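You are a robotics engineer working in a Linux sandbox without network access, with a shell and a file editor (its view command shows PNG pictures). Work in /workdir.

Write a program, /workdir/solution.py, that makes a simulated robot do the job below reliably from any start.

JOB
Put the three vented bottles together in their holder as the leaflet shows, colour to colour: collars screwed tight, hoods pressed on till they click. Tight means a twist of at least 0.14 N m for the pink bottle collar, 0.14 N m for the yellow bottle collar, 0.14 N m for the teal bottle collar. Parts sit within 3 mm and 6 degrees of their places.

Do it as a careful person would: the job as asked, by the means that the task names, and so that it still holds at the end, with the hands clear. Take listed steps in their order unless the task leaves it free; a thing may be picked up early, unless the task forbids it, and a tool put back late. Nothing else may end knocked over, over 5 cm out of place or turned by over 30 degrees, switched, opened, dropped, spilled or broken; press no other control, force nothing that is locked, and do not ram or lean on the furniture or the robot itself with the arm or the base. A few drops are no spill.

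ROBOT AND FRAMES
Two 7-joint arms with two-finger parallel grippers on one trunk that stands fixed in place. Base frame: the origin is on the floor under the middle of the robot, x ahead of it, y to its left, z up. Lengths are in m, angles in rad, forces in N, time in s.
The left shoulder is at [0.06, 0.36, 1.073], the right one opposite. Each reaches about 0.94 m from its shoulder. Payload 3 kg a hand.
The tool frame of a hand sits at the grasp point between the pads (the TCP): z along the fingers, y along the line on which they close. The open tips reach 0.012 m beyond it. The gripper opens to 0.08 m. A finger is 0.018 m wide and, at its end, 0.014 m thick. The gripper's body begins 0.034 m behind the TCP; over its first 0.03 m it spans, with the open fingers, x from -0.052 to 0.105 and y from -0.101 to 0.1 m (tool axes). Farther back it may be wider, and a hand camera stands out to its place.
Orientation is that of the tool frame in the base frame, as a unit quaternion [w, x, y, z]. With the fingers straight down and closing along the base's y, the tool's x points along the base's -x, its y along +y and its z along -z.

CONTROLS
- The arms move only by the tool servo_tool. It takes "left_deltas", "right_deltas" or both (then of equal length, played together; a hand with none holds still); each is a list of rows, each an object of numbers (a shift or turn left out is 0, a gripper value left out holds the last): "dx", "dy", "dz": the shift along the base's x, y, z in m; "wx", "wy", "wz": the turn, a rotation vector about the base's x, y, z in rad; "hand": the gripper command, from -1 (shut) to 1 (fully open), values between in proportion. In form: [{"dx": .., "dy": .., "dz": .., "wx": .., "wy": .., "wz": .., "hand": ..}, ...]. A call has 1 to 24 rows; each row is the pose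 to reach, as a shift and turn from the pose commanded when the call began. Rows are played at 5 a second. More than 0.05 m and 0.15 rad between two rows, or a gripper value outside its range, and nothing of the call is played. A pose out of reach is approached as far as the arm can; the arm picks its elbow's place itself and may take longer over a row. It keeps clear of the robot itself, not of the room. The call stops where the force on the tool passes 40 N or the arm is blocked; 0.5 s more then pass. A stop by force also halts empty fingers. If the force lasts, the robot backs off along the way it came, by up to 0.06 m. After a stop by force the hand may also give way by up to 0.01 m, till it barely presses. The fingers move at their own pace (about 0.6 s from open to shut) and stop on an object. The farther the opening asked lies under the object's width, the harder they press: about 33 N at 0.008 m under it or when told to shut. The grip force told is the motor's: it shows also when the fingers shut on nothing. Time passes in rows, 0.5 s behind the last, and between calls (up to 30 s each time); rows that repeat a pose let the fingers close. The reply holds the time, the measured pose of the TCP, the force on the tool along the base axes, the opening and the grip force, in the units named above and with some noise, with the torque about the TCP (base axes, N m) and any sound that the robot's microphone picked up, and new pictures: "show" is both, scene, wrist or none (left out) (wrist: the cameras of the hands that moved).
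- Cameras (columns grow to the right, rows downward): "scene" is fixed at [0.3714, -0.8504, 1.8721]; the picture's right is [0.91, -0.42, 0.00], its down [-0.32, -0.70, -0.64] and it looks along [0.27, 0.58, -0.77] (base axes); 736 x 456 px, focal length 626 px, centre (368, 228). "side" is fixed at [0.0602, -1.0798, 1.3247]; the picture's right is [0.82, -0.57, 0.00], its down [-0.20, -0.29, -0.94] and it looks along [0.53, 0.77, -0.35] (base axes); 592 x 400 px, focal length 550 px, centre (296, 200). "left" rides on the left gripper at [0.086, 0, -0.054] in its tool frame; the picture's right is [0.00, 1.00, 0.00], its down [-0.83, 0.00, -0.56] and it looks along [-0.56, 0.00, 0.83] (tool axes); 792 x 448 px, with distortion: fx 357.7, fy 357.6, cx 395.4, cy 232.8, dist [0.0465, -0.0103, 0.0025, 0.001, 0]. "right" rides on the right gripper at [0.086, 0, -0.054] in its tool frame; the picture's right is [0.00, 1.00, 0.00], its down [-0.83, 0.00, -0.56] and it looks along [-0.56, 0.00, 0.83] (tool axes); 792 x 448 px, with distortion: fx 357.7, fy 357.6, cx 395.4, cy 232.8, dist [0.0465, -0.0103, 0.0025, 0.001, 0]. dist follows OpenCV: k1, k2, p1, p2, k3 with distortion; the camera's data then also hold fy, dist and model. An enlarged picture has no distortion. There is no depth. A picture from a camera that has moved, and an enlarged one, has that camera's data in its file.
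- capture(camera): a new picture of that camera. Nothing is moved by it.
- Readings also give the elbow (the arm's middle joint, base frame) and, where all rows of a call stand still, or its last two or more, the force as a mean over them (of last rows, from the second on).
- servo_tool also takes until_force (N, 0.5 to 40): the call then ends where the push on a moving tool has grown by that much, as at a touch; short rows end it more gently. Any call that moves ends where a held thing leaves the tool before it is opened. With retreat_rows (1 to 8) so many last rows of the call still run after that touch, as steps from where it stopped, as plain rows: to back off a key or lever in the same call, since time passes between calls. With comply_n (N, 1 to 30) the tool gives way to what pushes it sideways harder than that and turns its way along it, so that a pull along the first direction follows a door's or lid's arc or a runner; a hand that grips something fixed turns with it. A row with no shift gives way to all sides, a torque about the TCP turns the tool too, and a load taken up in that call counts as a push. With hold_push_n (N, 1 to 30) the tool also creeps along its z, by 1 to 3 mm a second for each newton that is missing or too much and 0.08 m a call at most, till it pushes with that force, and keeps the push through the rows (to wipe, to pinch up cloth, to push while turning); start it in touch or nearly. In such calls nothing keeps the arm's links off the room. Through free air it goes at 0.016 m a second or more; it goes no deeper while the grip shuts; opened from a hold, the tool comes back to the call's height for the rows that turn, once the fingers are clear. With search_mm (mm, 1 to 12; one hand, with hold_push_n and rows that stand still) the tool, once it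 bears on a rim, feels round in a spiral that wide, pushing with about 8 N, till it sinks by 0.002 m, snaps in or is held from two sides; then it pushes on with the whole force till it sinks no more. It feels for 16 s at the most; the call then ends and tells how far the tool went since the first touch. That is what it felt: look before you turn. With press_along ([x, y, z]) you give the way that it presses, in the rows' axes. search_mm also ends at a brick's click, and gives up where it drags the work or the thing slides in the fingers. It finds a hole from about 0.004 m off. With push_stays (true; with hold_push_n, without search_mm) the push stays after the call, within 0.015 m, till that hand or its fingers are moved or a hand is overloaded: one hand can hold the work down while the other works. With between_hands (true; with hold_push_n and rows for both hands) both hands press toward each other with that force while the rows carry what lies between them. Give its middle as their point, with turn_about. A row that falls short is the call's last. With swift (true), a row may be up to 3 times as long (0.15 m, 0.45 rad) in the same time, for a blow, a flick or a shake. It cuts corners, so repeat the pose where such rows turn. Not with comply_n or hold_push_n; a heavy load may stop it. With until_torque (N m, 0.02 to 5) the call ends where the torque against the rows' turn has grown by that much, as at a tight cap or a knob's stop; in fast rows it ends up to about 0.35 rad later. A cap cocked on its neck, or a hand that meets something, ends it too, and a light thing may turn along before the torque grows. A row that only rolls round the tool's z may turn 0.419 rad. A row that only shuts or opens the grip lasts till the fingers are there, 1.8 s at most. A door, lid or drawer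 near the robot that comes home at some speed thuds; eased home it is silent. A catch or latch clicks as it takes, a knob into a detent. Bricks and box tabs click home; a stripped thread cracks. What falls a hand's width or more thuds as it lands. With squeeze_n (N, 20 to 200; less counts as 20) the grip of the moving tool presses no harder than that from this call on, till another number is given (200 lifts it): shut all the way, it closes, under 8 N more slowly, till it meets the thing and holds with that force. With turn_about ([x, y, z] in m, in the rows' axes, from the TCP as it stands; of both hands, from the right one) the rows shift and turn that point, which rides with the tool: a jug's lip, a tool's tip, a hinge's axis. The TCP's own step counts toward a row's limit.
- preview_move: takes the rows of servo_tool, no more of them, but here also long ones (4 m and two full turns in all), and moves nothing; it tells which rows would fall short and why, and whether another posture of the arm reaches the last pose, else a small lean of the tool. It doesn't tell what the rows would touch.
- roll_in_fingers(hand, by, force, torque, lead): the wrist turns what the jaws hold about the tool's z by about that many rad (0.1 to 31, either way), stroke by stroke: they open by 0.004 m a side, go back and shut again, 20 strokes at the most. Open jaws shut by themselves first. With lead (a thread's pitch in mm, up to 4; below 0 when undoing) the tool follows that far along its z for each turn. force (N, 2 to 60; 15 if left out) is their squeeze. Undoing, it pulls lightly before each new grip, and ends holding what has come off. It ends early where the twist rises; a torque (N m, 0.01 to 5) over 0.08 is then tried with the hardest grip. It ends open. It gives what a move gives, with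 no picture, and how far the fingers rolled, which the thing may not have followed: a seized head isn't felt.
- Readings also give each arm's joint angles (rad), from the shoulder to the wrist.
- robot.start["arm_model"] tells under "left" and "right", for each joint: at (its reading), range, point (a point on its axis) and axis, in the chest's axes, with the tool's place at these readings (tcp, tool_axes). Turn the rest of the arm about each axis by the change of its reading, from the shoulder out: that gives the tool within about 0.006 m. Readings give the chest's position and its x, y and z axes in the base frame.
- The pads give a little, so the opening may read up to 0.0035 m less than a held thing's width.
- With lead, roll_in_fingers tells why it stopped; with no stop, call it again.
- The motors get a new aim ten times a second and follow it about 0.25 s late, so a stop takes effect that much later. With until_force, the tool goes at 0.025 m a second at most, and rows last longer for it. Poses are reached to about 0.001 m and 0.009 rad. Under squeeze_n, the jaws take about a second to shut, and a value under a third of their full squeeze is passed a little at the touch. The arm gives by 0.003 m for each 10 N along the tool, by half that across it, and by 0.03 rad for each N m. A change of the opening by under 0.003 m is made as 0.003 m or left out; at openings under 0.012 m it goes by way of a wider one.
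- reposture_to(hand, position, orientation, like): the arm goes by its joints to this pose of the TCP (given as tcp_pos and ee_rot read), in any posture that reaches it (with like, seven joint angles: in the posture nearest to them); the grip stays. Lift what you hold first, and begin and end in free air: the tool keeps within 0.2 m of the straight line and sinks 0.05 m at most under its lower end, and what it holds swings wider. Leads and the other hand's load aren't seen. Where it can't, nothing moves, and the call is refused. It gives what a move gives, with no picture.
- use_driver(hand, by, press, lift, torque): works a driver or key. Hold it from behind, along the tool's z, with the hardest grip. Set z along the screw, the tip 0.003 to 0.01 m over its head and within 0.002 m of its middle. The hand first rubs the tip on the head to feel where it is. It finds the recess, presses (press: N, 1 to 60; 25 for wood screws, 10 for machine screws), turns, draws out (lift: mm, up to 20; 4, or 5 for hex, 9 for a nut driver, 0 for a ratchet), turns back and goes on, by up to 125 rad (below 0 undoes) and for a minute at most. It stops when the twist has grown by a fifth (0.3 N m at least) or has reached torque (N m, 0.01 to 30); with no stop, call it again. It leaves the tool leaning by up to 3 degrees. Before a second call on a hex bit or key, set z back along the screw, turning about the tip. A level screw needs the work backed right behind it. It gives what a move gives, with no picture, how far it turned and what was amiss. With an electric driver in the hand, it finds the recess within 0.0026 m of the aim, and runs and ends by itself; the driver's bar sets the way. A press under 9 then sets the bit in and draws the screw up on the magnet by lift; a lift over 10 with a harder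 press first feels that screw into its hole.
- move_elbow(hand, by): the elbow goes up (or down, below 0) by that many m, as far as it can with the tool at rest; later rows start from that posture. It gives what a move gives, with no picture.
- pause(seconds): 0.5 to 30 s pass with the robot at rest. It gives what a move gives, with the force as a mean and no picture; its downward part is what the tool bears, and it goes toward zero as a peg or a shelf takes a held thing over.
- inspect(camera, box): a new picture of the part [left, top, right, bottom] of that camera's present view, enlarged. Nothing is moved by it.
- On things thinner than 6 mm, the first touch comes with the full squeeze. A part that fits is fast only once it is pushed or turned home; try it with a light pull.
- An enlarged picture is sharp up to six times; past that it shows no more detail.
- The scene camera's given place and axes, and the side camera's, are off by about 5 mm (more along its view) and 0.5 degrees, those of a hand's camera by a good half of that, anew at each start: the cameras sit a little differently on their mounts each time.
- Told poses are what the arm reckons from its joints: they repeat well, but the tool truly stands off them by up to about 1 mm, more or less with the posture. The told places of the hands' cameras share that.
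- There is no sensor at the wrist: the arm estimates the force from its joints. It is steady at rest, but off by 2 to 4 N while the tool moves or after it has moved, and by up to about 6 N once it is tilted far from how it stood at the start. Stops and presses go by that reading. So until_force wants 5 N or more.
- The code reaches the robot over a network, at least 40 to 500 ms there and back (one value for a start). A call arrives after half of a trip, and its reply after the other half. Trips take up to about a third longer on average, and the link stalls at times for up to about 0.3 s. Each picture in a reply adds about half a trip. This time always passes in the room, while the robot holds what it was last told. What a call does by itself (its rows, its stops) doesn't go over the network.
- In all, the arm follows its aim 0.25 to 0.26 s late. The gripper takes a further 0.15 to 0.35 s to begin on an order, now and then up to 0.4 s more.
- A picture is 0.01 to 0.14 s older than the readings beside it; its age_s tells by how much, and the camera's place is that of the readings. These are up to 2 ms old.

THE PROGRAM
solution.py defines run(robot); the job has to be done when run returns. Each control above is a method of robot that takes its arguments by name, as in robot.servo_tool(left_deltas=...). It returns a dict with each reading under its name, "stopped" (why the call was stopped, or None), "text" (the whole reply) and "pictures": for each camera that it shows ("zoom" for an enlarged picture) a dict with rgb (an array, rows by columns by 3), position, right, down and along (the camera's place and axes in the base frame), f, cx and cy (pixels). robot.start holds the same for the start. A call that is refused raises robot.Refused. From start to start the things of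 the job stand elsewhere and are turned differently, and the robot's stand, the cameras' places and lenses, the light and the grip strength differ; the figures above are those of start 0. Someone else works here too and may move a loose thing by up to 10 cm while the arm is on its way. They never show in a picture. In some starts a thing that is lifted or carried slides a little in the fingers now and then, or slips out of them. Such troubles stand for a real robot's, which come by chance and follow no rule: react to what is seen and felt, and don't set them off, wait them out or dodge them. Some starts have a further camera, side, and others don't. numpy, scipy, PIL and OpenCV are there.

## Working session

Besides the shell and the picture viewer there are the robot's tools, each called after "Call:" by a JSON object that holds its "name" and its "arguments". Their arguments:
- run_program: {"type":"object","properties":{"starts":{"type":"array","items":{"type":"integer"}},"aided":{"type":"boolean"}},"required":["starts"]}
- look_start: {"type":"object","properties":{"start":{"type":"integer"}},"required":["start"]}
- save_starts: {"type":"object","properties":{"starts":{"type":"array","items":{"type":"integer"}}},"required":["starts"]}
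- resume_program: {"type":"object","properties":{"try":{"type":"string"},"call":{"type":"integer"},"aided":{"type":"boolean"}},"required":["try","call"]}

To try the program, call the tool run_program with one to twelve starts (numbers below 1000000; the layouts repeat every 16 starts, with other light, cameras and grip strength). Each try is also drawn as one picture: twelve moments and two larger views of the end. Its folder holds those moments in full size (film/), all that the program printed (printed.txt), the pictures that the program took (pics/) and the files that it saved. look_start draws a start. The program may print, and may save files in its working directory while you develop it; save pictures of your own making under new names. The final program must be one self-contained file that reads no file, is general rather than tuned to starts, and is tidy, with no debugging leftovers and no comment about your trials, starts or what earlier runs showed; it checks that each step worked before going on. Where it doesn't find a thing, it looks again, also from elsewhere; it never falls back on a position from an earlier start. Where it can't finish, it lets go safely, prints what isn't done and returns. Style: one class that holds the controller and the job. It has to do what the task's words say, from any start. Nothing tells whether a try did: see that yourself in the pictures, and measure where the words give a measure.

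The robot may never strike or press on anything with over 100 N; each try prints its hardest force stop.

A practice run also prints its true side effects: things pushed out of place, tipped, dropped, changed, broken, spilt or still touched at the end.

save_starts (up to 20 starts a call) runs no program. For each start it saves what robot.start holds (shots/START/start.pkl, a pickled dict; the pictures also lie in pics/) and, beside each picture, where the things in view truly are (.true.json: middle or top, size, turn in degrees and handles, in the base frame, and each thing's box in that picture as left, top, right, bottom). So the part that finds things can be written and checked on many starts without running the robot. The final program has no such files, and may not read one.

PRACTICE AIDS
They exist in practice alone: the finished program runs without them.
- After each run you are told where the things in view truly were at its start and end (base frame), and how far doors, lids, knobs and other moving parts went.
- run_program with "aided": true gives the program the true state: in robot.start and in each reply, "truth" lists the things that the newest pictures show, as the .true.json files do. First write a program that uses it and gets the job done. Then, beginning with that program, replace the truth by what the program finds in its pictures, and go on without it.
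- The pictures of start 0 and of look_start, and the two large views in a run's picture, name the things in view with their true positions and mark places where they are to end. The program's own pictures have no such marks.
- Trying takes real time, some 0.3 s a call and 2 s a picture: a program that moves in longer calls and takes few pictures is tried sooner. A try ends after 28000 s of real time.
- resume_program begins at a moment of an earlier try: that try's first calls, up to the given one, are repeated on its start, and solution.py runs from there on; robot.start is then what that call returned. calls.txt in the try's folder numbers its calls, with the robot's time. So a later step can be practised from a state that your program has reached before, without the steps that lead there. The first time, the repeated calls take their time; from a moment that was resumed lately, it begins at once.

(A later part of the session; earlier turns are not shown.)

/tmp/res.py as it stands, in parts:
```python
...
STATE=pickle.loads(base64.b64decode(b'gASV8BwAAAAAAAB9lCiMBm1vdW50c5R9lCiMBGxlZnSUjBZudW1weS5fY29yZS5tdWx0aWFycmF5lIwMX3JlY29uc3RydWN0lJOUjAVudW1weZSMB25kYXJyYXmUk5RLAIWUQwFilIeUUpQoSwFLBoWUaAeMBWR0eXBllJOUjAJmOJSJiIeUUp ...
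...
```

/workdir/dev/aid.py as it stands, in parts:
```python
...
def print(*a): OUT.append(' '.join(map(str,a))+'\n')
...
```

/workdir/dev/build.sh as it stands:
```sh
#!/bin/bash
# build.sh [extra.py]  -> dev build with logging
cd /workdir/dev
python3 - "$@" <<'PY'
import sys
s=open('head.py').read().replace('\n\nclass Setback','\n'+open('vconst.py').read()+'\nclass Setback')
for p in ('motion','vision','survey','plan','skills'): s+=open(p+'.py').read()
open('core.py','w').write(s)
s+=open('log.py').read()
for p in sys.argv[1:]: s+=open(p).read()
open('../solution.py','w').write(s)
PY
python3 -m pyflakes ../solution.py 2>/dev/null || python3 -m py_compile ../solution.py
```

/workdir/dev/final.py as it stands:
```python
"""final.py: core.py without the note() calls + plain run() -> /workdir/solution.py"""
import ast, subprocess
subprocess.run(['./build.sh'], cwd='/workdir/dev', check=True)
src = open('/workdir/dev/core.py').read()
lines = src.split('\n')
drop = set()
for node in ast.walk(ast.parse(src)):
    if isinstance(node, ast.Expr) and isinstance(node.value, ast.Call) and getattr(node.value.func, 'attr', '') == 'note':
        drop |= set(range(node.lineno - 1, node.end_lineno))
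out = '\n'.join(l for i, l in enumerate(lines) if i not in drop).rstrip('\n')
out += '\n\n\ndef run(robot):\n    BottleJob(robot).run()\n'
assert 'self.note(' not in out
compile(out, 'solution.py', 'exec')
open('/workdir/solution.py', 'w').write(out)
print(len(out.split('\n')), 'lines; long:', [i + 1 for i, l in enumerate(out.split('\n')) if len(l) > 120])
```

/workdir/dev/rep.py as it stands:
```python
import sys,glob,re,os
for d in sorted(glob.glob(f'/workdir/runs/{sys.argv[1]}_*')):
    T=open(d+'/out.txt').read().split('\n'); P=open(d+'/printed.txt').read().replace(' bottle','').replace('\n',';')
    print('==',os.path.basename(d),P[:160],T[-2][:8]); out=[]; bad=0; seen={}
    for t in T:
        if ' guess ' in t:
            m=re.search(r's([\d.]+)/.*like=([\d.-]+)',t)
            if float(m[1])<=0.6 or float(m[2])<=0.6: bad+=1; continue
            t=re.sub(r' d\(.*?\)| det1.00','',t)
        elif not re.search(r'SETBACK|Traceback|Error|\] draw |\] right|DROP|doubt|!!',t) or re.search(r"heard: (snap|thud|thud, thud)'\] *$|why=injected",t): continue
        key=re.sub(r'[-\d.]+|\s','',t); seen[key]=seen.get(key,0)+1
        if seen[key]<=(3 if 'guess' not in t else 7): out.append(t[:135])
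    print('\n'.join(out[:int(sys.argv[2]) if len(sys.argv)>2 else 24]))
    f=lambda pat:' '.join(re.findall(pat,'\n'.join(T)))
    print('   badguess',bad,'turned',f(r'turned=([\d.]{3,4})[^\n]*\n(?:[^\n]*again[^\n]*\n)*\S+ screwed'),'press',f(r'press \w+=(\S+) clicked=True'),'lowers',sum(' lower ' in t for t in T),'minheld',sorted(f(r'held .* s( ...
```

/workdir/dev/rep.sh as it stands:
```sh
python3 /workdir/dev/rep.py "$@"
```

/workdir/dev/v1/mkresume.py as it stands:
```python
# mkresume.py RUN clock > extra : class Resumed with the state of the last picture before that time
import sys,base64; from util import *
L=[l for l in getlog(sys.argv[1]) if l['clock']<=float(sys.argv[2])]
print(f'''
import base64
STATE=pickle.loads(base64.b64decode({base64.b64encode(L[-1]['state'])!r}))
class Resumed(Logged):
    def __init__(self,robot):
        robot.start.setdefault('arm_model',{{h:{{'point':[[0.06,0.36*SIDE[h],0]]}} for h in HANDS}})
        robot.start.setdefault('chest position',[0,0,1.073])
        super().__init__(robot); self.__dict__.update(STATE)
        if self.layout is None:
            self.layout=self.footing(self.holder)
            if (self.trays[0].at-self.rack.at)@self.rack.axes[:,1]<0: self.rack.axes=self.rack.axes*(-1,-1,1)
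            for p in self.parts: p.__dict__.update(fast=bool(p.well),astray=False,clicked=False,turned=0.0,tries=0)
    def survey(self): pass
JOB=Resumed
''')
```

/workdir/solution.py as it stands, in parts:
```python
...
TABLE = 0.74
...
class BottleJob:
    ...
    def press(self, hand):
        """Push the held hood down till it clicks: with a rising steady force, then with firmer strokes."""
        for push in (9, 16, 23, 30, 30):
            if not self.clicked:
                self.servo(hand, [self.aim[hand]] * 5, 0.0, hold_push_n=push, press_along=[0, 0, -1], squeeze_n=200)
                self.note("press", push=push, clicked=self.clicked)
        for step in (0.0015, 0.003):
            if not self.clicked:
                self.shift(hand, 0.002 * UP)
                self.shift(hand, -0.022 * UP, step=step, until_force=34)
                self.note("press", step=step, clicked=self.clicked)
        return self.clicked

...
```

Call:
{"name": "run_program", "arguments": {"starts": [71,72,73,74,75,76,77,78,79,80,81,82], "aided": true}}

```text
start 71: the program ran to its end; ended at 659 s after 456 calls; force stops 0; side effects: none; picture: runs/048_start71/film.png
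truly, at the start (base frame, m): bamboo bottle holder middle [0.641, 0.043, 0.758], turned -90.0 degrees; pink vented bottle middle [0.61, 0.283, 0.787], turned -90.0 degrees; blue vent tube middle [0.525, -0.183, 0.78], turned -90.0 degrees; latex teat middle [0.525, -0.258, 0.761], turned -90.0 degrees; yellow vented bottle middle [0.695, 0.283, 0.787], turned -90.0 degrees; blue vent tube middle [0.61, -0.183, 0.78], turned -90.0 degrees; latex teat middle [0.61, -0.258, 0.761], turned -90.0 degrees; teal vented bottle middle [0.525, 0.282, 0.787], turned -90.0 degrees; blue vent tube middle [0.695, -0.183, 0.78], turned -90.0 degrees; latex teat middle [0.695, -0.258, 0.761], turned -90.0 degrees; pink bottle collar middle [0.695, -0.336, 0.755], turned -135.0 degrees; pink bottle hood middle [0.695, 0.376, 0.762], turned -135.0 degrees; yellow bottle collar middle [0.525, -0.336, 0.755], turned -135.0 degrees; yellow bottle hood middle [0.61, 0.376, 0.762], turned -135.0 degrees; teal bottle collar middle [0.61, -0.336, 0.755], turned -135.0 degrees; teal bottle hood middle [0.525, 0.375, 0.762], turned -135.0 degrees
truly, at the end (base frame, m): bamboo bottle holder middle [0.641, 0.042, 0.758], turned -90.0 degrees; pink vented bottle middle [0.653, 0.132, 0.791], turned -110.0 degrees; blue vent tube middle [0.653, -0.048, 0.816], turned -102.0 degrees; latex teat middle [0.653, 0.132, 0.853], turned -113.0 degrees; yellow vented bottle middle [0.653, 0.042, 0.791], turned -107.0 degrees; blue vent tube middle [0.653, 0.132, 0.816], turned -110.0 degrees; latex teat middle [0.654, -0.048, 0.853], turned -88.0 degrees; teal vented bottle middle [0.653, -0.048, 0.791], turned -100.0 degrees; blue vent tube middle [0.653, 0.043, 0.816], turned -109.0 degrees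; latex teat middle [0.653, 0.043, 0.853], turned -101.0 degrees; pink bottle collar middle [0.653, 0.132, 0.836], turned -33.0 degrees; pink bottle hood middle [0.653, 0.132, 0.859], turned -176.0 degrees; yellow bottle collar middle [0.653, 0.042, 0.836], turned 82.0 degrees; yellow bottle hood middle [0.653, 0.042, 0.859], turned -178.0 degrees; teal bottle collar middle [0.653, -0.048, 0.836], turned -16.0 degrees; teal bottle hood middle [0.653, -0.048, 0.859], turned -178.0 degrees
pink bottle: done
yellow bottle: done
teal bottle: done

start 72: the program ran to its end; ended at 896 s after 519 calls; force stops 0; side effects: none; picture: runs/048_start72/film.png
truly, at the start (base frame, m): bamboo bottle holder middle [0.747, 0.144, 0.758], turned -88.0 degrees; pink vented bottle middle [0.716, 0.389, 0.787], turned -90.0 degrees; blue vent tube middle [0.631, -0.077, 0.78], turned -90.0 degrees; latex teat middle [0.631, -0.152, 0.761], turned -90.0 degrees; yellow vented bottle middle [0.801, 0.389, 0.787], turned -90.0 degrees; blue vent tube middle [0.716, -0.077, 0.78], turned -90.0 degrees; latex teat middle [0.716, -0.152, 0.761], turned -90.0 degrees; teal vented bottle middle [0.631, 0.389, 0.787], turned -90.0 degrees; blue vent tube middle [0.801, -0.077, 0.78], turned -90.0 degrees; latex teat middle [0.801, -0.152, 0.761], turned -90.0 degrees; pink bottle collar middle [0.801, -0.23, 0.755], turned -135.0 degrees; pink bottle hood middle [0.801, 0.482, 0.762], turned -135.0 degrees; yellow bottle collar middle [0.631, -0.23, 0.755], turned -135.0 degrees; yellow bottle hood middle [0.716, 0.482, 0.762], turned -135.0 degrees; teal bottle collar middle [0.716, -0.23, 0.755], turned -135.0 degrees; teal bottle hood middle [0.631, 0.482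, 0.762], turned -135.0 degrees
truly, at the end (base frame, m): bamboo bottle holder middle [0.748, 0.144, 0.758], turned -88.0 degrees; pink vented bottle middle [0.757, 0.234, 0.791], turned -101.0 degrees; blue vent tube middle [0.759, 0.144, 0.816], turned -106.0 degrees; latex teat middle [0.759, 0.144, 0.853], turned -92.0 degrees; yellow vented bottle middle [0.76, 0.144, 0.791], turned -102.0 degrees; blue vent tube middle [0.757, 0.234, 0.816], turned -98.0 degrees; latex teat middle [0.757, 0.234, 0.853], turned -83.0 degrees; teal vented bottle middle [0.762, 0.054, 0.791], turned -132.0 degrees; blue vent tube middle [0.762, 0.053, 0.816], turned -111.0 degrees; latex teat middle [0.762, 0.054, 0.853], turned -119.0 degrees; pink bottle collar middle [0.757, 0.234, 0.836], turned 94.0 degrees; pink bottle hood middle [0.757, 0.234, 0.859], turned -92.0 degrees; yellow bottle collar middle [0.76, 0.144, 0.836], turned 92.0 degrees; yellow bottle hood middle [0.76, 0.144, 0.859], turned -94.0 degrees; teal bottle collar middle [0.762, 0.054, 0.836], turned -43.0 degrees; teal bottle hood middle [0.762, 0.054, 0.859], turned -90.0 degrees
pink bottle: done
yellow bottle: done
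teal bottle: done

start 73: the program ran to its end; ended at 756 s after 458 calls; force stops 0; side effects: none; picture: runs/048_start73/film.png
truly, at the start (base frame, m): bamboo bottle holder middle [0.641, 0.042, 0.758], turned -90.0 degrees; pink vented bottle middle [0.61, 0.282, 0.787], turned -90.0 degrees; blue vent tube middle [0.525, -0.183, 0.78], turned -90.0 degrees; latex teat middle [0.525, -0.258, 0.761], turned -90.0 degrees; yellow vented bottle middle [0.695, 0.282, 0.787], turned -90.0 degrees; blue vent tube middle [0.61, -0.183, 0.78], turned -90.0 degrees; latex teat middle [0.61, -0.258, 0.761], turned -90.0 degrees; teal vented bottle middle [0.525, 0.282, 0.787], turned -90.0 degrees; blue vent tube middle [0.695, -0.183, 0.78], turned -90.0 degrees; latex teat middle [0.695, -0.258, 0.761], turned -90.0 degrees; pink bottle collar middle [0.695, -0.336, 0.755], turned -135.0 degrees; pink bottle hood middle [0.695, 0.375, 0.762], turned -135.0 degrees; yellow bottle collar middle [0.525, -0.336, 0.755], turned -135.0 degrees; yellow bottle hood middle [0.61, 0.375, 0.762], turned -135.0 degrees; teal bottle collar middle [0.61, -0.336, 0.755], turned -135.0 degrees; teal bottle hood middle [0.525, 0.375, 0.762], turned -135.0 degrees
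truly, at the end (base frame, m): bamboo bottle holder middle [0.641, 0.042, 0.758], turned -90.0 degrees; pink vented bottle middle [0.653, 0.133, 0.791], turned -102.0 degrees; blue vent tube middle [0.653, -0.048, 0.816], turned -153.0 degrees; latex teat middle [0.653, -0.048, 0.853], turned -154.0 degrees; yellow vented bottle middle [0.653, 0.042, 0.791], turned -101.0 degrees; blue vent tube middle [0.653, 0.042, 0.816], turned -104.0 degrees; latex teat middle [0.653, 0.132, 0.853], turned -100.0 degrees; teal vented bottle middle [0.653, -0.047, 0.791], turned -155.0 degrees; blue vent tube middle [0.652, 0.133, 0.816], turned -103.0 degrees; latex teat middle [0.653, 0.042, 0.853], turned -94.0 degrees; pink bottle collar middle [0.653, 0.133, 0.836], turned -15.0 degrees; pink bottle hood middle [0.653, 0.133, 0.859], turned -176.0 degrees; yellow bottle collar middle [0.653, 0.042, 0.836], turned -20.0 degrees; yellow bottle hood middle [0.653, 0.042, 0.859], turned -91.0 degrees; teal bottle collar middle [0.653, -0.047, 0.836], turned -77.0 degrees; teal bottle hood middle [0.653, -0.047, 0.859], turned -91.0 degrees
pink bottle: done
yellow bottle: done
teal bottle: done

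start 74: the program ran to its end; ended at 698 s after 505 calls; force stops 0; side effects: none; picture: runs/048_start74/film.png
truly, at the start (base frame, m): bamboo bottle holder middle [0.782, -0.028, 0.758], turned -90.0 degrees; pink vented bottle middle [0.755, 0.209, 0.787], turned -93.0 degrees; blue vent tube middle [0.667, -0.254, 0.78], turned -90.0 degrees; latex teat middle [0.667, -0.329, 0.761], turned -90.0 degrees; yellow vented bottle middle [0.84, 0.205, 0.787], turned -93.0 degrees; blue vent tube middle [0.752, -0.254, 0.78], turned -90.0 degrees; latex teat middle [0.752, -0.329, 0.761], turned -90.0 degrees; teal vented bottle middle [0.67, 0.214, 0.787], turned -93.0 degrees; blue vent tube middle [0.837, -0.254, 0.78], turned -90.0 degrees; latex teat middle [0.837, -0.329, 0.761], turned -90.0 degrees; pink bottle collar middle [0.837, -0.407, 0.755], turned -135.0 degrees; pink bottle hood middle [0.844, 0.298, 0.762], turned -138.0 degrees; yellow bottle collar middle [0.667, -0.407, 0.755], turned -135.0 degrees; yellow bottle hood middle [0.76, 0.302, 0.762], turned -138.0 degrees; teal bottle collar middle [0.752, -0.407, 0.755], turned -135.0 degrees; teal bottle hood middle [0.675, 0.307, 0.762], turned -138.0 degrees
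truly, at the end (base frame, m): bamboo bottle holder middle [0.783, -0.028, 0.758], turned -90.0 degrees; pink vented bottle middle [0.794, 0.061, 0.791], turned -178.0 degrees; blue vent tube middle [0.794, 0.061, 0.816], turned -154.0 degrees; latex teat middle [0.794, 0.062, 0.853], turned -168.0 degrees; yellow vented bottle middle [0.795, -0.028, 0.791], turned -127.0 degrees; blue vent tube middle [0.794, -0.118, 0.816], turned -90.0 degrees; latex teat middle [0.794, -0.118, 0.853], turned -102.0 degrees; teal vented bottle middle [0.794, -0.118, 0.791], turned -138.0 degrees; blue vent tube middle [0.795, -0.028, 0.816], turned -108.0 degrees; latex teat middle [0.795, -0.028, 0.853], turned -96.0 degrees; pink bottle collar middle [0.794, 0.061, 0.836], turned -9.0 degrees; pink bottle hood middle [0.794, 0.061, 0.859], turned -93.0 degrees; yellow bottle collar middle [0.795, -0.028, 0.836], turned 86.0 degrees; yellow bottle hood middle [0.795, -0.028, 0.859], turned 154.0 degrees; teal bottle collar middle [0.794, -0.118, 0.836], turned -19.0 degrees; teal bottle hood middle [0.794, -0.118, 0.859], turned -178.0 degrees
pink bottle: done
yellow bottle: done
teal bottle: done

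start 75: the program ran to its end; ended at 785 s after 475 calls; force stops 0; side effects: none; picture: runs/048_start75/film.png
truly, at the start (base frame, m): bamboo bottle holder middle [0.641, 0.113, 0.758], turned -90.0 degrees; pink vented bottle middle [0.61, 0.353, 0.787], turned -90.0 degrees; blue vent tube middle [0.525, -0.112, 0.78], turned -90.0 degrees; latex teat middle [0.525, -0.187, 0.761], turned -90.0 degrees; yellow vented bottle middle [0.695, 0.353, 0.787], turned -90.0 degrees; blue vent tube middle [0.61, -0.112, 0.78], turned -90.0 degrees; latex teat middle [0.61, -0.187, 0.761], turned -90.0 degrees; teal vented bottle middle [0.525, 0.353, 0.787], turned -90.0 degrees; blue vent tube middle [0.695, -0.112, 0.78], turned -90.0 degrees; latex teat middle [0.695, -0.187, 0.761], turned -90.0 degrees; pink bottle collar middle [0.695, -0.265, 0.755], turned -135.0 degrees; pink bottle hood middle [0.695, 0.446, 0.762], turned -135.0 degrees; yellow bottle collar middle [0.525, -0.265, 0.755], turned -135.0 degrees; yellow bottle hood middle [0.61, 0.446, 0.762], turned -135.0 degrees; teal bottle collar middle [0.61, -0.265, 0.755], turned -135.0 degrees; teal bottle hood middle [0.525, 0.446, 0.762], turned -135.0 degrees
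truly, at the end (base frame, m): bamboo bottle holder middle [0.641, 0.113, 0.758], turned -90.0 degrees; pink vented bottle middle [0.653, 0.203, 0.791], turned -102.0 degrees; blue vent tube middle [0.653, 0.113, 0.816], turned -163.0 degrees; yellow vented bottle middle [0.653, 0.113, 0.791], turned -164.0 degrees; blue vent tube middle [0.653, 0.203, 0.816], turned -100.0 degrees; teal vented bottle middle [0.653, 0.023, 0.791], turned -100.0 degrees; blue vent tube middle [0.653, 0.023, 0.816], turned -101.0 degrees; pink bottle collar middle [0.653, 0.203, 0.836], turned -55.0 degrees; pink bottle hood middle [0.653, 0.203, 0.859], turned -176.0 degrees; yellow bottle collar middle [0.653, 0.113, 0.836], turned 26.0 degrees; yellow bottle hood middle [0.653, 0.113, 0.859], turned -178.0 degrees; teal bottle collar middle [0.653, 0.023, 0.836], turned 94.0 degrees; teal bottle hood middle [0.653, 0.023, 0.859], turned 179.0 degrees; grey bottle tray middle [0.61, 0.398, 0.747], turned -90.0 degrees; grey teat tray middle [0.61, -0.187, 0.769], turned -90.0 degrees
pink bottle: done
yellow bottle: done
teal bottle: done

start 76: the program ran to its end; ended at 737 s after 453 calls; force stops 0; side effects: none; picture: runs/048_start76/film.png
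truly, at the start (base frame, m): bamboo bottle holder middle [0.711, 0.042, 0.758], turned -90.0 degrees; pink vented bottle middle [0.681, 0.282, 0.787], turned -90.0 degrees; blue vent tube middle [0.596, -0.183, 0.78], turned -90.0 degrees; latex teat middle [0.596, -0.258, 0.761], turned -90.0 degrees; yellow vented bottle middle [0.766, 0.282, 0.787], turned -90.0 degrees; blue vent tube middle [0.681, -0.183, 0.78], turned -90.0 degrees; latex teat middle [0.681, -0.258, 0.761], turned -90.0 degrees; teal vented bottle middle [0.596, 0.282, 0.787], turned -90.0 degrees; blue vent tube middle [0.766, -0.183, 0.78], turned -90.0 degrees; latex teat middle [0.766, -0.258, 0.761], turned -90.0 degrees; pink bottle collar middle [0.766, -0.336, 0.755], turned -135.0 degrees; pink bottle hood middle [0.766, 0.375, 0.762], turned -135.0 degrees; yellow bottle collar middle [0.596, -0.336, 0.755], turned -135.0 degrees; yellow bottle hood middle [0.681, 0.375, 0.762], turned -135.0 degrees; teal bottle collar middle [0.681, -0.336, 0.755], turned -135.0 degrees; teal bottle hood middle [0.596, 0.375, 0.762], turned -135.0 degrees
truly, at the end (base frame, m): bamboo bottle holder middle [0.712, 0.042, 0.758], turned -90.0 degrees; pink vented bottle middle [0.723, 0.133, 0.791], turned -119.0 degrees; blue vent tube middle [0.723, 0.132, 0.816], turned -119.0 degrees; latex teat middle [0.724, 0.043, 0.853], turned -97.0 degrees; yellow vented bottle middle [0.724, 0.042, 0.791], turned -103.0 degrees; blue vent tube middle [0.724, 0.043, 0.816], turned -97.0 degrees; latex teat middle [0.723, 0.133, 0.853], turned -109.0 degrees; teal vented bottle middle [0.724, -0.047, 0.791], turned -103.0 degrees; blue vent tube middle [0.724, -0.047, 0.816], turned -111.0 degrees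; latex teat middle [0.724, -0.047, 0.853], turned -121.0 degrees; pink bottle collar middle [0.723, 0.133, 0.836], turned -93.0 degrees; pink bottle hood middle [0.723, 0.133, 0.859], turned 180.0 degrees; yellow bottle collar middle [0.724, 0.042, 0.836], turned 94.0 degrees; yellow bottle hood middle [0.724, 0.042, 0.859], turned 180.0 degrees; teal bottle collar middle [0.724, -0.047, 0.836], turned -31.0 degrees; teal bottle hood middle [0.724, -0.047, 0.859], turned -174.0 degrees
pink bottle: done
yellow bottle: done
teal bottle: done

start 77: the program ran to its end; ended at 974 s after 514 calls; force stops 0; side effects: none; picture: runs/048_start77/film.png
truly, at the start (base frame, m): bamboo bottle holder middle [0.747, 0.078, 0.758], turned -90.0 degrees; pink vented bottle middle [0.716, 0.318, 0.787], turned -90.0 degrees; blue vent tube middle [0.631, -0.148, 0.78], turned -90.0 degrees; latex teat middle [0.631, -0.223, 0.761], turned -90.0 degrees; yellow vented bottle middle [0.801, 0.318, 0.787], turned -90.0 degrees; blue vent tube middle [0.716, -0.148, 0.78], turned -90.0 degrees; latex teat middle [0.716, -0.223, 0.761], turned -90.0 degrees; teal vented bottle middle [0.631, 0.318, 0.787], turned -90.0 degrees; blue vent tube middle [0.801, -0.148, 0.78], turned -90.0 degrees; latex teat middle [0.801, -0.223, 0.761], turned -90.0 degrees; pink bottle collar middle [0.801, -0.301, 0.755], turned -135.0 degrees; pink bottle hood middle [0.801, 0.411, 0.762], turned -135.0 degrees; yellow bottle collar middle [0.631, -0.301, 0.755], turned -135.0 degrees; yellow bottle hood middle [0.716, 0.411, 0.762], turned -135.0 degrees; teal bottle collar middle [0.716, -0.301, 0.755], turned -135.0 degrees; teal bottle hood middle [0.631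, 0.411, 0.762], turned -135.0 degrees
truly, at the end (base frame, m): bamboo bottle holder middle [0.748, 0.077, 0.758], turned -90.0 degrees; pink vented bottle middle [0.759, 0.167, 0.791], turned 96.0 degrees; blue vent tube middle [0.759, 0.167, 0.816], turned 97.0 degrees; latex teat middle [0.759, 0.167, 0.853], turned 142.0 degrees; yellow vented bottle middle [0.759, 0.077, 0.791], turned -128.0 degrees; blue vent tube middle [0.759, 0.077, 0.816], turned -125.0 degrees; latex teat middle [0.76, -0.013, 0.853], turned -143.0 degrees; teal vented bottle middle [0.759, -0.013, 0.791], turned -149.0 degrees; blue vent tube middle [0.76, -0.013, 0.816], turned -143.0 degrees; latex teat middle [0.759, 0.077, 0.853], turned -114.0 degrees; pink bottle collar middle [0.759, 0.167, 0.836], turned -77.0 degrees; pink bottle hood middle [0.759, 0.167, 0.859], turned -92.0 degrees; yellow bottle collar middle [0.759, 0.077, 0.836], turned 72.0 degrees; yellow bottle hood middle [0.759, 0.077, 0.859], turned -121.0 degrees; teal bottle collar middle [0.759, -0.013, 0.836], turned -77.0 degrees; teal bottle hood middle [0.759, -0.013, 0.859], turned -179.0 degrees
pink bottle: done
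yellow bottle: done
teal bottle: done

start 78: the program ran to its end; ended at 758 s after 490 calls; force stops 0; side effects: none; picture: runs/048_start78/film.png
truly, at the start (base frame, m): bamboo bottle holder middle [0.747, 0.007, 0.758], turned -90.0 degrees; pink vented bottle middle [0.716, 0.247, 0.787], turned -90.0 degrees; blue vent tube middle [0.631, -0.218, 0.78], turned -90.0 degrees; latex teat middle [0.631, -0.293, 0.761], turned -90.0 degrees; yellow vented bottle middle [0.801, 0.247, 0.787], turned -90.0 degrees; blue vent tube middle [0.716, -0.218, 0.78], turned -90.0 degrees; latex teat middle [0.716, -0.293, 0.761], turned -90.0 degrees; teal vented bottle middle [0.631, 0.247, 0.787], turned -90.0 degrees; blue vent tube middle [0.801, -0.218, 0.78], turned -90.0 degrees; latex teat middle [0.801, -0.293, 0.761], turned -90.0 degrees; pink bottle collar middle [0.801, -0.371, 0.755], turned -135.0 degrees; pink bottle hood middle [0.801, 0.34, 0.762], turned -135.0 degrees; yellow bottle collar middle [0.631, -0.371, 0.755], turned -135.0 degrees; yellow bottle hood middle [0.716, 0.34, 0.762], turned -135.0 degrees; teal bottle collar middle [0.716, -0.371, 0.755], turned -135.0 degrees; teal bottle hood middle [0.631, 0.34, 0.762], turned -135.0 degrees
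truly, at the end (base frame, m): bamboo bottle holder middle [0.748, 0.007, 0.758], turned -90.0 degrees; pink vented bottle middle [0.76, 0.097, 0.791], turned -102.0 degrees; blue vent tube middle [0.759, 0.097, 0.816], turned -65.0 degrees; latex teat middle [0.759, 0.097, 0.853], turned -77.0 degrees; yellow vented bottle middle [0.76, 0.007, 0.791], turned -127.0 degrees; blue vent tube middle [0.76, 0.007, 0.816], turned -127.0 degrees; latex teat middle [0.76, 0.007, 0.853], turned -115.0 degrees; teal vented bottle middle [0.759, -0.083, 0.791], turned 72.0 degrees; blue vent tube middle [0.759, -0.083, 0.816], turned 89.0 degrees; latex teat middle [0.759, -0.083, 0.853], turned 90.0 degrees; pink bottle collar middle [0.76, 0.097, 0.836], turned -7.0 degrees; pink bottle hood middle [0.76, 0.097, 0.859], turned -91.0 degrees; yellow bottle collar middle [0.76, 0.007, 0.836], turned -53.0 degrees; yellow bottle hood middle [0.76, 0.007, 0.859], turned -177.0 degrees; teal bottle collar middle [0.759, -0.083, 0.836], turned -81.0 degrees; teal bottle hood middle [0.759, -0.083, 0.859], turned -103.0 degrees
pink bottle: done
yellow bottle: done
teal bottle: done

start 79: the program ran to its end; ended at 712 s after 447 calls; force stops 0; side effects: none; picture: runs/048_start79/film.png
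truly, at the start (base frame, m): bamboo bottle holder middle [0.641, 0.043, 0.758], turned -90.0 degrees; pink vented bottle middle [0.61, 0.283, 0.787], turned -90.0 degrees; blue vent tube middle [0.525, -0.183, 0.78], turned -90.0 degrees; latex teat middle [0.525, -0.258, 0.761], turned -90.0 degrees; yellow vented bottle middle [0.695, 0.283, 0.787], turned -90.0 degrees; blue vent tube middle [0.61, -0.183, 0.78], turned -90.0 degrees; latex teat middle [0.61, -0.258, 0.761], turned -90.0 degrees; teal vented bottle middle [0.525, 0.282, 0.787], turned -90.0 degrees; blue vent tube middle [0.695, -0.183, 0.78], turned -90.0 degrees; latex teat middle [0.695, -0.258, 0.761], turned -90.0 degrees; pink bottle collar middle [0.695, -0.336, 0.755], turned -135.0 degrees; pink bottle hood middle [0.695, 0.376, 0.762], turned -135.0 degrees; yellow bottle collar middle [0.525, -0.336, 0.755], turned -135.0 degrees; yellow bottle hood middle [0.61, 0.376, 0.762], turned -135.0 degrees; teal bottle collar middle [0.61, -0.336, 0.755], turned -135.0 degrees; teal bottle hood middle [0.525, 0.375, 0.762], turned -135.0 degrees
truly, at the end (base frame, m): bamboo bottle holder middle [0.641, 0.043, 0.758], turned -90.0 degrees; pink vented bottle middle [0.653, 0.132, 0.791], turned -104.0 degrees; blue vent tube middle [0.653, -0.047, 0.816], turned -102.0 degrees; latex teat middle [0.653, 0.043, 0.853], turned -103.0 degrees; yellow vented bottle middle [0.653, 0.043, 0.791], turned -100.0 degrees; blue vent tube middle [0.653, 0.043, 0.816], turned -103.0 degrees; latex teat middle [0.653, -0.047, 0.853], turned -100.0 degrees; teal vented bottle middle [0.653, -0.047, 0.791], turned -103.0 degrees; blue vent tube middle [0.653, 0.132, 0.816], turned -118.0 degrees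; latex teat middle [0.653, 0.132, 0.853], turned -123.0 degrees; pink bottle collar middle [0.653, 0.132, 0.836], turned -34.0 degrees; pink bottle hood middle [0.653, 0.132, 0.859], turned -176.0 degrees; yellow bottle collar middle [0.653, 0.043, 0.836], turned -22.0 degrees; yellow bottle hood middle [0.653, 0.043, 0.859], turned -177.0 degrees; teal bottle collar middle [0.653, -0.047, 0.836], turned -27.0 degrees; teal bottle hood middle [0.653, -0.047, 0.859], turned -178.0 degrees
pink bottle: done
yellow bottle: done
teal bottle: done

start 80: the program ran to its end; ended at 862 s after 537 calls; force stops 0; side effects: none; picture: runs/048_start80/film.png
truly, at the start (base frame, m): bamboo bottle holder middle [0.782, 0.043, 0.758], turned -90.0 degrees; pink vented bottle middle [0.752, 0.283, 0.787], turned -90.0 degrees; blue vent tube middle [0.677, -0.192, 0.78], turned -87.0 degrees; latex teat middle [0.682, -0.267, 0.761], turned -87.0 degrees; yellow vented bottle middle [0.837, 0.283, 0.787], turned -90.0 degrees; blue vent tube middle [0.762, -0.187, 0.78], turned -87.0 degrees; latex teat middle [0.767, -0.262, 0.761], turned -87.0 degrees; teal vented bottle middle [0.667, 0.283, 0.787], turned -90.0 degrees; blue vent tube middle [0.847, -0.182, 0.78], turned -87.0 degrees; latex teat middle [0.851, -0.257, 0.761], turned -87.0 degrees; pink bottle collar middle [0.856, -0.335, 0.755], turned -132.0 degrees; pink bottle hood middle [0.837, 0.376, 0.762], turned -135.0 degrees; yellow bottle collar middle [0.686, -0.345, 0.755], turned -132.0 degrees; yellow bottle hood middle [0.752, 0.376, 0.762], turned -135.0 degrees; teal bottle collar middle [0.771, -0.34, 0.755], turned -132.0 degrees; teal bottle hood middle [0.667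, 0.376, 0.762], turned -135.0 degrees
truly, at the end (base frame, m): bamboo bottle holder middle [0.783, 0.042, 0.758], turned -90.0 degrees; pink vented bottle middle [0.794, 0.133, 0.791], turned 90.0 degrees; blue vent tube middle [0.794, 0.132, 0.816], turned -70.0 degrees; latex teat middle [0.794, 0.133, 0.853], turned -92.0 degrees; yellow vented bottle middle [0.794, 0.042, 0.791], turned 100.0 degrees; blue vent tube middle [0.794, -0.047, 0.816], turned -102.0 degrees; teal vented bottle middle [0.794, -0.047, 0.791], turned -124.0 degrees; blue vent tube middle [0.794, 0.042, 0.816], turned 124.0 degrees; pink bottle collar middle [0.794, 0.133, 0.836], turned 19.0 degrees; pink bottle hood middle [0.794, 0.133, 0.859], turned -178.0 degrees; yellow bottle collar middle [0.794, 0.042, 0.836], turned -164.0 degrees; yellow bottle hood middle [0.794, 0.042, 0.859], turned -66.0 degrees; teal bottle collar middle [0.794, -0.047, 0.836], turned 102.0 degrees; teal bottle hood middle [0.794, -0.047, 0.859], turned -155.0 degrees
pink bottle: done
yellow bottle: done
teal bottle: done

start 81: the program ran to its end; ended at 999 s after 615 calls; force stops 0; side effects: none; picture: runs/048_start81/film.png
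truly, at the start (base frame, m): bamboo bottle holder middle [0.782, 0.113, 0.758], turned -90.0 degrees; pink vented bottle middle [0.752, 0.353, 0.787], turned -90.0 degrees; blue vent tube middle [0.667, -0.112, 0.78], turned -90.0 degrees; latex teat middle [0.667, -0.187, 0.761], turned -90.0 degrees; yellow vented bottle middle [0.837, 0.353, 0.787], turned -90.0 degrees; blue vent tube middle [0.752, -0.112, 0.78], turned -90.0 degrees; latex teat middle [0.752, -0.187, 0.761], turned -90.0 degrees; teal vented bottle middle [0.667, 0.353, 0.787], turned -90.0 degrees; blue vent tube middle [0.837, -0.112, 0.78], turned -90.0 degrees; latex teat middle [0.837, -0.187, 0.761], turned -90.0 degrees; pink bottle collar middle [0.837, -0.265, 0.755], turned -135.0 degrees; pink bottle hood middle [0.837, 0.446, 0.762], turned -135.0 degrees; yellow bottle collar middle [0.667, -0.265, 0.755], turned -135.0 degrees; yellow bottle hood middle [0.752, 0.446, 0.762], turned -135.0 degrees; teal bottle collar middle [0.752, -0.265, 0.755], turned -135.0 degrees; teal bottle hood middle [0.667, 0.446, 0.762], turned -135.0 degrees
truly, at the end (base frame, m): bamboo bottle holder middle [0.783, 0.113, 0.758], turned -90.0 degrees; pink vented bottle middle [0.794, 0.203, 0.791], turned -106.0 degrees; blue vent tube middle [0.794, 0.113, 0.816], turned -171.0 degrees; latex teat middle [0.794, 0.114, 0.853], turned -117.0 degrees; yellow vented bottle middle [0.794, 0.113, 0.791], turned -165.0 degrees; blue vent tube middle [0.794, 0.203, 0.816], turned -78.0 degrees; teal vented bottle middle [0.795, 0.022, 0.791], turned 154.0 degrees; blue vent tube middle [0.795, 0.022, 0.816], turned 159.0 degrees; pink bottle collar middle [0.794, 0.203, 0.836], turned -25.0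 degrees; pink bottle hood middle [0.794, 0.203, 0.859], turned -177.0 degrees; yellow bottle collar middle [0.794, 0.113, 0.836], turned -89.0 degrees; yellow bottle hood middle [0.794, 0.113, 0.859], turned -92.0 degrees; teal bottle collar middle [0.795, 0.022, 0.836], turned -128.0 degrees; teal bottle hood middle [0.795, 0.022, 0.859], turned -94.0 degrees; grey bottle tray middle [0.752, 0.398, 0.747], turned -90.0 degrees
pink bottle: done
yellow bottle: done
teal bottle: done

start 82: the program ran to its end; ended at 841 s after 505 calls; force stops 0; side effects: none; picture: runs/048_start82/film.png
truly, at the start (base frame, m): bamboo bottle holder middle [0.746, 0.085, 0.758], turned -94.0 degrees; pink vented bottle middle [0.716, 0.318, 0.787], turned -90.0 degrees; blue vent tube middle [0.631, -0.148, 0.78], turned -90.0 degrees; latex teat middle [0.631, -0.223, 0.761], turned -90.0 degrees; yellow vented bottle middle [0.801, 0.318, 0.787], turned -90.0 degrees; blue vent tube middle [0.716, -0.148, 0.78], turned -90.0 degrees; latex teat middle [0.716, -0.223, 0.761], turned -90.0 degrees; teal vented bottle middle [0.631, 0.318, 0.787], turned -90.0 degrees; blue vent tube middle [0.801, -0.148, 0.78], turned -90.0 degrees; latex teat middle [0.801, -0.223, 0.761], turned -90.0 degrees; pink bottle collar middle [0.801, -0.301, 0.755], turned -135.0 degrees; pink bottle hood middle [0.801, 0.411, 0.762], turned -135.0 degrees; yellow bottle collar middle [0.631, -0.301, 0.755], turned -135.0 degrees; yellow bottle hood middle [0.716, 0.411, 0.762], turned -135.0 degrees; teal bottle collar middle [0.716, -0.301, 0.755], turned -135.0 degrees; teal bottle hood middle [0.631, 0.411, 0.762], turned -135.0 degrees
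truly, at the end (base frame, m): bamboo bottle holder middle [0.748, 0.084, 0.758], turned -94.0 degrees; pink vented bottle middle [0.765, 0.174, 0.791], turned -104.0 degrees; blue vent tube middle [0.765, 0.174, 0.816], turned -96.0 degrees; latex teat middle [0.765, 0.175, 0.853], turned -52.0 degrees; yellow vented bottle middle [0.759, 0.084, 0.791], turned -121.0 degrees; blue vent tube middle [0.759, 0.083, 0.816], turned -104.0 degrees; latex teat middle [0.753, -0.006, 0.853], turned -108.0 degrees; teal vented bottle middle [0.754, -0.006, 0.791], turned -107.0 degrees; blue vent tube middle [0.753, -0.006, 0.816], turned -109.0 degrees; latex teat middle [0.759, 0.083, 0.853], turned -122.0 degrees; pink bottle collar middle [0.765, 0.174, 0.836], turned 92.0 degrees; pink bottle hood middle [0.765, 0.174, 0.859], turned -90.0 degrees; yellow bottle collar middle [0.759, 0.084, 0.836], turned 77.0 degrees; yellow bottle hood middle [0.759, 0.084, 0.859], turned -178.0 degrees; teal bottle collar middle [0.754, -0.006, 0.836], turned -36.0 degrees; teal bottle hood middle [0.754, -0.006, 0.859], turned -179.0 degrees
pink bottle: done
yellow bottle: done
teal bottle: done
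```

```bash
cd /workdir/dev; ./rep.sh 048 8 | cut -c1-150 | sed 's/pink: done;yellow: done;teal: done;/OK/' | grep -v guess.d; grep -c again ../runs/048_*/out.txt | cut -d: -f2 | tr '\n' ' '
```

```text
== 048_start71 OK cpu 20.4

   badguess 0 turned 9.43 9.77 9.87 press 23 23 23 lowers 15 minheld ['0.71', '0.72']
== 048_start72 OK cpu 31.1
[336] SETBACK why=it is not where it was
[348] guess lean0.000 s0.94/1.00 err(-1.7 0.9 0.0) tt0 at=[ 0.7863 -0.1811  0.744 ] like=0.9381
   badguess 0 turned 10.1 9.71 9.57 press 23 23 30 lowers 17 minheld ['0.59', '0.62']
== 048_start73 OK cpu 20.9

   badguess 0 turned 10.6 9.65 9.50 press 23 23 23 lowers 15 minheld ['0.67', '0.72']
== 048_start74 OK cpu 25.2

   badguess 0 turned 9.51 9.73 10.9 press 30 23 23 lowers 16 minheld ['0.59', '0.67']
== 048_start75 OK cpu 23.3
[562] SETBACK why=it is not where it was
[573] guess lean0.000 s0.88/1.00 err(0.4 -0.6 -0.2) tt0 at=[ 0.6954 -0.2656  0.744 ] like=1.2724
   badguess 0 turned 9.54 10.8 9.58 press 23 23 23 lowers 15 minheld ['0.74', '0.79']
== 048_start76 OK cpu 21.8

   badguess 0 turned 9.78 9.55 9.85 press 30 23 23 lowers 15 minheld ['0.52', '0.55']
== 048_start77 OK cpu 26.1
[886] SETBACK why=it is not where it was
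[896] guess lean0.000 s1.00/1.00 err(-0.5 -0.1 0.0) tt0 at=[0.6625 0.3569 0.744 ] like=1.0
   badguess 0 turned 10.4 10.0 12.4 press 30 23 23 lowers 16 minheld ['0.52', '0.54']
== 048_start78 OK cpu 22.0

   badguess 0 turned 12.6 10.1 9.55 press 23 30 30 lowers 15 minheld ['0.69', '0.70']
== 048_start79 OK cpu 20.2

   badguess 0 turned 9.61 9.67 9.87 press 16 23 30 lowers 15 minheld ['0.73', '0.77']
== 048_start80 OK cpu 34.3
[82] !! left [0.7761, 0.196, 0.9349] 0.0126 ['heard: thud'] stopped in row 6 (left hand): the held thing left the tool; the commanded p
[82] SETBACK why=stopped in row 6 (left hand): the held thing left the tool; the commanded pose is now the 
[91] guess lean1.575 s0.85/1.00 err(-0.7 -0.0 0.3) tt90 at=[0.7323 0.2979 0.7695] like=1.4069
[137] right pink bottle left c3.2 yaw-1.14 tilt0.35 roll0.00 gap0.063 h0.040 d0.007 -> 0 yaw-3.44 tilt-1.23 z0.782
[177] guess lean0.000 s0.77/1.00 err(0.6 0.2 0.0) tt0 at=[0.6576 0.0032 0.74  ] like=1.3687
[813] SETBACK why=it is not where it was
[822] guess lean0.000 s1.00/1.00 err(-0.4 0.1 0.0) tt0 at=[0.6556 0.3771 0.744 ] like=1.0
   badguess 0 turned 9.46 12.4 9.62 press 23 30 30 lowers 16 minheld ['0.45', '0.50']
== 048_start81 OK cpu 46.8
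[261] SETBACK why=it is not where it was
[283] guess lean0.000 s0.87/0.93 err(1.3 0.7 0.0) tt0 at=[ 0.7063 -0.1503  0.744 ] like=0.8387
[336] draw None teat right c1.5 yaw-1.56 tilt-0.44 roll0.00 gap0.028 h0.031 d0.004 (0.1 -16.0 2.0)
[369] guess lean0.000 s0.92/1.00 err(1.9 0.9 0.0) tt0 at=[ 0.7069 -0.1651  0.744 ] like=0.9194
[751] SETBACK why=it is not where it was
[761] guess lean0.000 s0.89/1.00 err(2.5 -1.2 -0.2) tt0 at=[ 0.8395 -0.2662  0.744 ] like=1.2835
   badguess 0 turned 11.5 10.7 9.73 press 30 23 30 lowers 19 minheld ['0.59', '0.62']
== 048_start82 OK cpu 24.4

   badguess 0 turned 16.0 9.93 9.49 press 23 16 30 lowers 16 minheld ['0.55', '0.60']
0 0 0 0 0 0 0 0 0 0 0 0 
```

```bash
cd /workdir/dev; grep -E "stroke|screwed" ../runs/048_start82/out.txt | cut -c1-120 | head -14; echo; grep -h -E " press " ../runs/0[2-4]*/out.txt | grep -E "clicked=True|step=" | awk '{print $3,$4}' | sort | uniq -c; grep -h -B1 -E "press push=30 clicked=False" ../runs/0[2-4]*/out.txt | cut -c1-120 | head
```

```text
[339] strokes right 0.00 1.47..-1.13
[356] stroke turned=2.5989 stops=0 F[-0.2, 0.1, 8.1] z0.8429 o0.0491 g46.2 
[373] stroke turned=5.1995 stops=0 F[1.2, 1.1, 7.4] z0.8429 o0.0499 g45.6 
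[390] stroke turned=7.7988 stops=0 F[0.1, 0.8, 7.4] z0.8425 o0.0499 g45.6 
[408] stroke turned=9.6758 stops=1 F[-0.3, -0.9, 3.9] z0.8435 o0.0499 g45.7 TORQUE
[414] stroke turned=10.3858 stops=0 F[-5.9, -2.0, 15.7] z0.8433 o0.0499 g45.7 
[431] stroke turned=11.2039 stops=1 F[-0.5, -1.0, 3.3] z0.8438 o0.0491 g44.8 TORQUE
[442] stroke turned=12.9747 stops=0 F[-1.4, 0.1, 15.1] z0.8434 o0.0491 g44.3 
[463] stroke turned=15.1296 stops=0 F[-2.6, 0.4, 17.1] z0.8436 o0.0495 g46.0 
[479] stroke turned=15.7714 stops=1 F[-2.1, -1.6, 4.9] z0.8447 o0.0499 g45.9 TORQUE
[485] stroke turned=16.0354 stops=2 F[-1.2, -1.4, 1.4] z0.845 o0.0499 g45.9 TORQUE
[490] screwed d(-0.0 0.0 0.2) lean0.005 det1.00 s0.91/1.00 err(-0.3 -0.4 0.0) tt0
[516] strokes left 0.00 1.22..-1.38
[540] stroke turned=2.5993 stops=0 F[-1.6, 2.0, 7.9] z0.8427 o0.0503 g46.6 

      8 push=16 clicked=True
    100 push=23 clicked=True
     58 push=30 clicked=True
```

```bash
cd /workdir/dev; grep -m1 -B3 "plan .* hood" ../runs/048_start74/out.txt | cut -c1-100; T=$(grep -m1 "plan .* hood" ../runs/048_start74/out.txt | sed 's/\[\([0-9]*\)\].*/\1/'); echo $T; grep -E " ($((T-1))|$T|$((T+1)))\.[0-9] s" ../runs/048_start74/calls.txt
```

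```text
[580] stroke turned=10.7454 stops=1 F[-1.5, 3.1, 4.9] z0.8438 o0.05 g35.6 TORQUE
[584] stroke turned=10.9503 stops=2 F[-0.2, 2.0, 3.4] z0.8439 o0.05 g35.8 TORQUE
[588] screwed d(-0.1 0.1 0.5) lean0.005 det1.00 s0.87/1.00 err(0.2 -0.2 0.3) tt0
[588] plan pink hood [0.844 0.298 0.744] lean0.00 c0.5 left -> pink pick -0.78 0.09 put 0.01 0.09
588
420 588.5 s servo_tool
421 588.5 s capture
422 589.1 s preview_move
423 589.1 s preview_move
```

```bash
cd /workdir/dev; python3 mkresume.py 048_start74 588.9 > /tmp/res.py; cat >> /tmp/res.py <<'E'
for p in STATE['parts']:
    if p.kind=='collar': p.fast=True; p.at[2]=TABLE+0.085
E
./build.sh /tmp/res.py; sed -i 's/for push in (9, 16, 23, 30, 30):/for push in (9, 14):/' ../solution.py; grep -c "for push in (9, 14)" ../solution.py
```

```text
1
```

Call:
{"name": "resume_program", "arguments": {"try": "048_start74", "call": 421, "aided": true}}

```text
start 74: the program ran to its end; ended at 705 s after 86 calls; force stops 1, the hardest at 43 N; side effects: none; picture: runs/049_start74/film.png
truly, at the start (base frame, m): bamboo bottle holder middle [0.782, -0.028, 0.758], turned -90.0 degrees; pink vented bottle middle [0.755, 0.209, 0.787], turned -93.0 degrees; blue vent tube middle [0.667, -0.254, 0.78], turned -90.0 degrees; latex teat middle [0.667, -0.329, 0.761], turned -90.0 degrees; yellow vented bottle middle [0.84, 0.205, 0.787], turned -93.0 degrees; blue vent tube middle [0.752, -0.254, 0.78], turned -90.0 degrees; latex teat middle [0.752, -0.329, 0.761], turned -90.0 degrees; teal vented bottle middle [0.67, 0.214, 0.787], turned -93.0 degrees; blue vent tube middle [0.837, -0.254, 0.78], turned -90.0 degrees; latex teat middle [0.837, -0.329, 0.761], turned -90.0 degrees; pink bottle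 collar middle [0.837, -0.407, 0.755], turned -135.0 degrees; pink bottle hood middle [0.844, 0.298, 0.762], turned -138.0 degrees; yellow bottle collar middle [0.667, -0.407, 0.755], turned -135.0 degrees; yellow bottle hood middle [0.76, 0.302, 0.762], turned -138.0 degrees; teal bottle collar middle [0.752, -0.407, 0.755], turned -135.0 degrees; teal bottle hood middle [0.675, 0.307, 0.762], turned -138.0 degrees
truly, at the end (base frame, m): bamboo bottle holder middle [0.783, -0.028, 0.758], turned -90.0 degrees; pink vented bottle middle [0.794, 0.061, 0.791], turned -178.0 degrees; blue vent tube middle [0.794, 0.062, 0.816], turned -155.0 degrees; latex teat middle [0.794, 0.062, 0.853], turned -168.0 degrees; yellow vented bottle middle [0.795, -0.029, 0.791], turned -126.0 degrees; blue vent tube middle [0.794, -0.118, 0.816], turned -89.0 degrees; latex teat middle [0.794, -0.119, 0.853], turned -101.0 degrees; teal vented bottle middle [0.794, -0.118, 0.791], turned -138.0 degrees; blue vent tube middle [0.795, -0.029, 0.816], turned -107.0 degrees; latex teat middle [0.794, -0.029, 0.853], turned -95.0 degrees; pink bottle collar middle [0.794, 0.061, 0.836], turned -9.0 degrees; pink bottle hood middle [0.794, 0.061, 0.859], turned -93.0 degrees; yellow bottle collar middle [0.795, -0.029, 0.836], turned 87.0 degrees; yellow bottle hood middle [0.795, -0.029, 0.859], turned 156.0 degrees; teal bottle collar middle [0.794, -0.118, 0.836], turned -19.0 degrees; teal bottle hood middle [0.794, -0.118, 0.859], turned -178.0 degrees
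pink bottle: done
yellow bottle: done
teal bottle: done
```

```bash
cd /workdir/dev; grep -E "press|!!|seated|SETBACK" ../runs/049_start74/out.txt | cut -c1-200
```

```text
[609] press push=9 clicked=False F[-2.1, 2.8, 9.7] z0.8608 o0.0497 g34.9 
[611] press push=14 clicked=False F[-1.5, 2.9, 13.8] z0.8607 o0.0497 g35.2 
[615] !! left [0.797, 0.0607, 0.8573] 0.0502 ['heard: snap'] 
[615] press step=0.0015 clicked=True F[-8.9, 6.3, 35.4] z0.8573 o0.0502 g35.9 
[619] seated d(-0.2 -0.1 -1.2) lean0.028 det1.00 s0.85/1.00 err(-0.2 0.0 0.3) tt0
[638] press push=9 clicked=False F[-0.2, 1.0, 9.1] z0.8621 o0.0491 g35.3 
[639] press push=14 clicked=False F[-0.8, 0.5, 14.5] z0.8624 o0.0491 g35.6 
[644] !! left [0.7941, -0.0284, 0.8578] 0.0489 ['heard: snap'] 
[644] press step=0.0015 clicked=True F[-5.5, 2.7, 34.1] z0.8578 o0.0489 g34.1 
[647] seated d(0.4 -0.3 -0.6) lean0.010 det1.00 s0.66/1.00 err(1.3 -0.3 0.9) tt0
[692] press push=9 clicked=False F[-2.7, -2.9, 8.9] z0.8603 o0.0486 g35.4 
[694] press push=14 clicked=False F[-4.1, -2.6, 14.6] z0.8601 o0.0486 g35.2 
[698] !! right [0.7954, -0.1167, 0.8594] 0.0486 ['heard: snap'] stopped in row 15 (right hand): the force on the tool passed its limit at 43 N (the readings are fro
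[698] press step=0.0015 clicked=True F[-1.5, -1.3, 3.9] z0.8594 o0.0486 g35.4 stopped in row 15 (right hand): the force on the tool passed its limit at 43 N (the readings are fro
[701] seated d(-0.0 -0.1 -1.4) lean0.040 det1.00 s0.95/1.00 err(-3.1 0.4 0.1) tt0
```

```bash
cd /workdir/dev; for f in head motion vision survey plan skills; do cp $f.py old/${f}_048.py; done; python3 final.py; python3 -m pyflakes ../solution.py; grep -n -i -E "truth|note\(|open\(|pickle|debug|trial|start [0-9]|TODO|print\(" ../solution.py; grep -n "^class \|^def " ../solution.py; python3 - <<'E'
import ast,re
s=open('/workdir/solution.py').read(); t=ast.parse(s)
names=[n.name for c in t.body if isinstance(c,ast.ClassDef) for n in c.body if isinstance(n,ast.FunctionDef)]
print('unused methods',[n for n in names if len(re.findall(r'\b'+n+r'\b',s))<2])
consts=[x.id for n in t.body if isinstance(n,ast.Assign) for tg in n.targets for x in ast.walk(tg) if isinstance(x,ast.Name)]
print('unused consts',[n for n in consts if len(re.findall(r'\b'+n+r'\b',s))<2])
E
sed -n '/def advance/,$p' ../solution.py
```

```text
1637 lines; long: []
1626:            print("Stopped:", trouble)
1632:            print(f"{well} bottle:", "not done: " + ", ".join(missing) if missing else "done")
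106:class Setback(Exception):
110:class BottleJob:
1635:def run(robot):
unused methods ['__init__']
unused consts []
    def advance(self, parts):
        """Do the next thing for one of the waiting parts."""
        part = min(parts, key=lambda part: (not part.well, part.tries))
        plan = None if part.astray or part.well else self.plan(parts)
        part = plan.part if plan else part
        part.tries += 1
        if part.astray:
            self.find_again(part)
        elif part.well:
            fasten = self.screw if part.kind == "collar" else self.press_again
            fasten(part)
        elif plan.cost < NO_WAY:
            self.carry(plan)
        elif self.ways_out(part):
            self.draw_out(part)
        else:
            self.set_right(part)

    def run(self):
        try:
            self.survey()
            while parts := self.waiting():
                try:
                    self.advance(parts)
                except Setback as trouble:
                    self.free_hand()
        except Setback as trouble:
            print("Stopped:", trouble)
        for hand in HANDS:
            with suppress(Setback):
                self.park(hand)
        for well in COLOURS:
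            missing = STEPS[sum(part.fast for part in self.stack(well)):]
            print(f"{well} bottle:", "not done: " + ", ".join(missing) if missing else "done")


def run(robot):
    BottleJob(robot).run()
python3.13: No module named pyflakes
```

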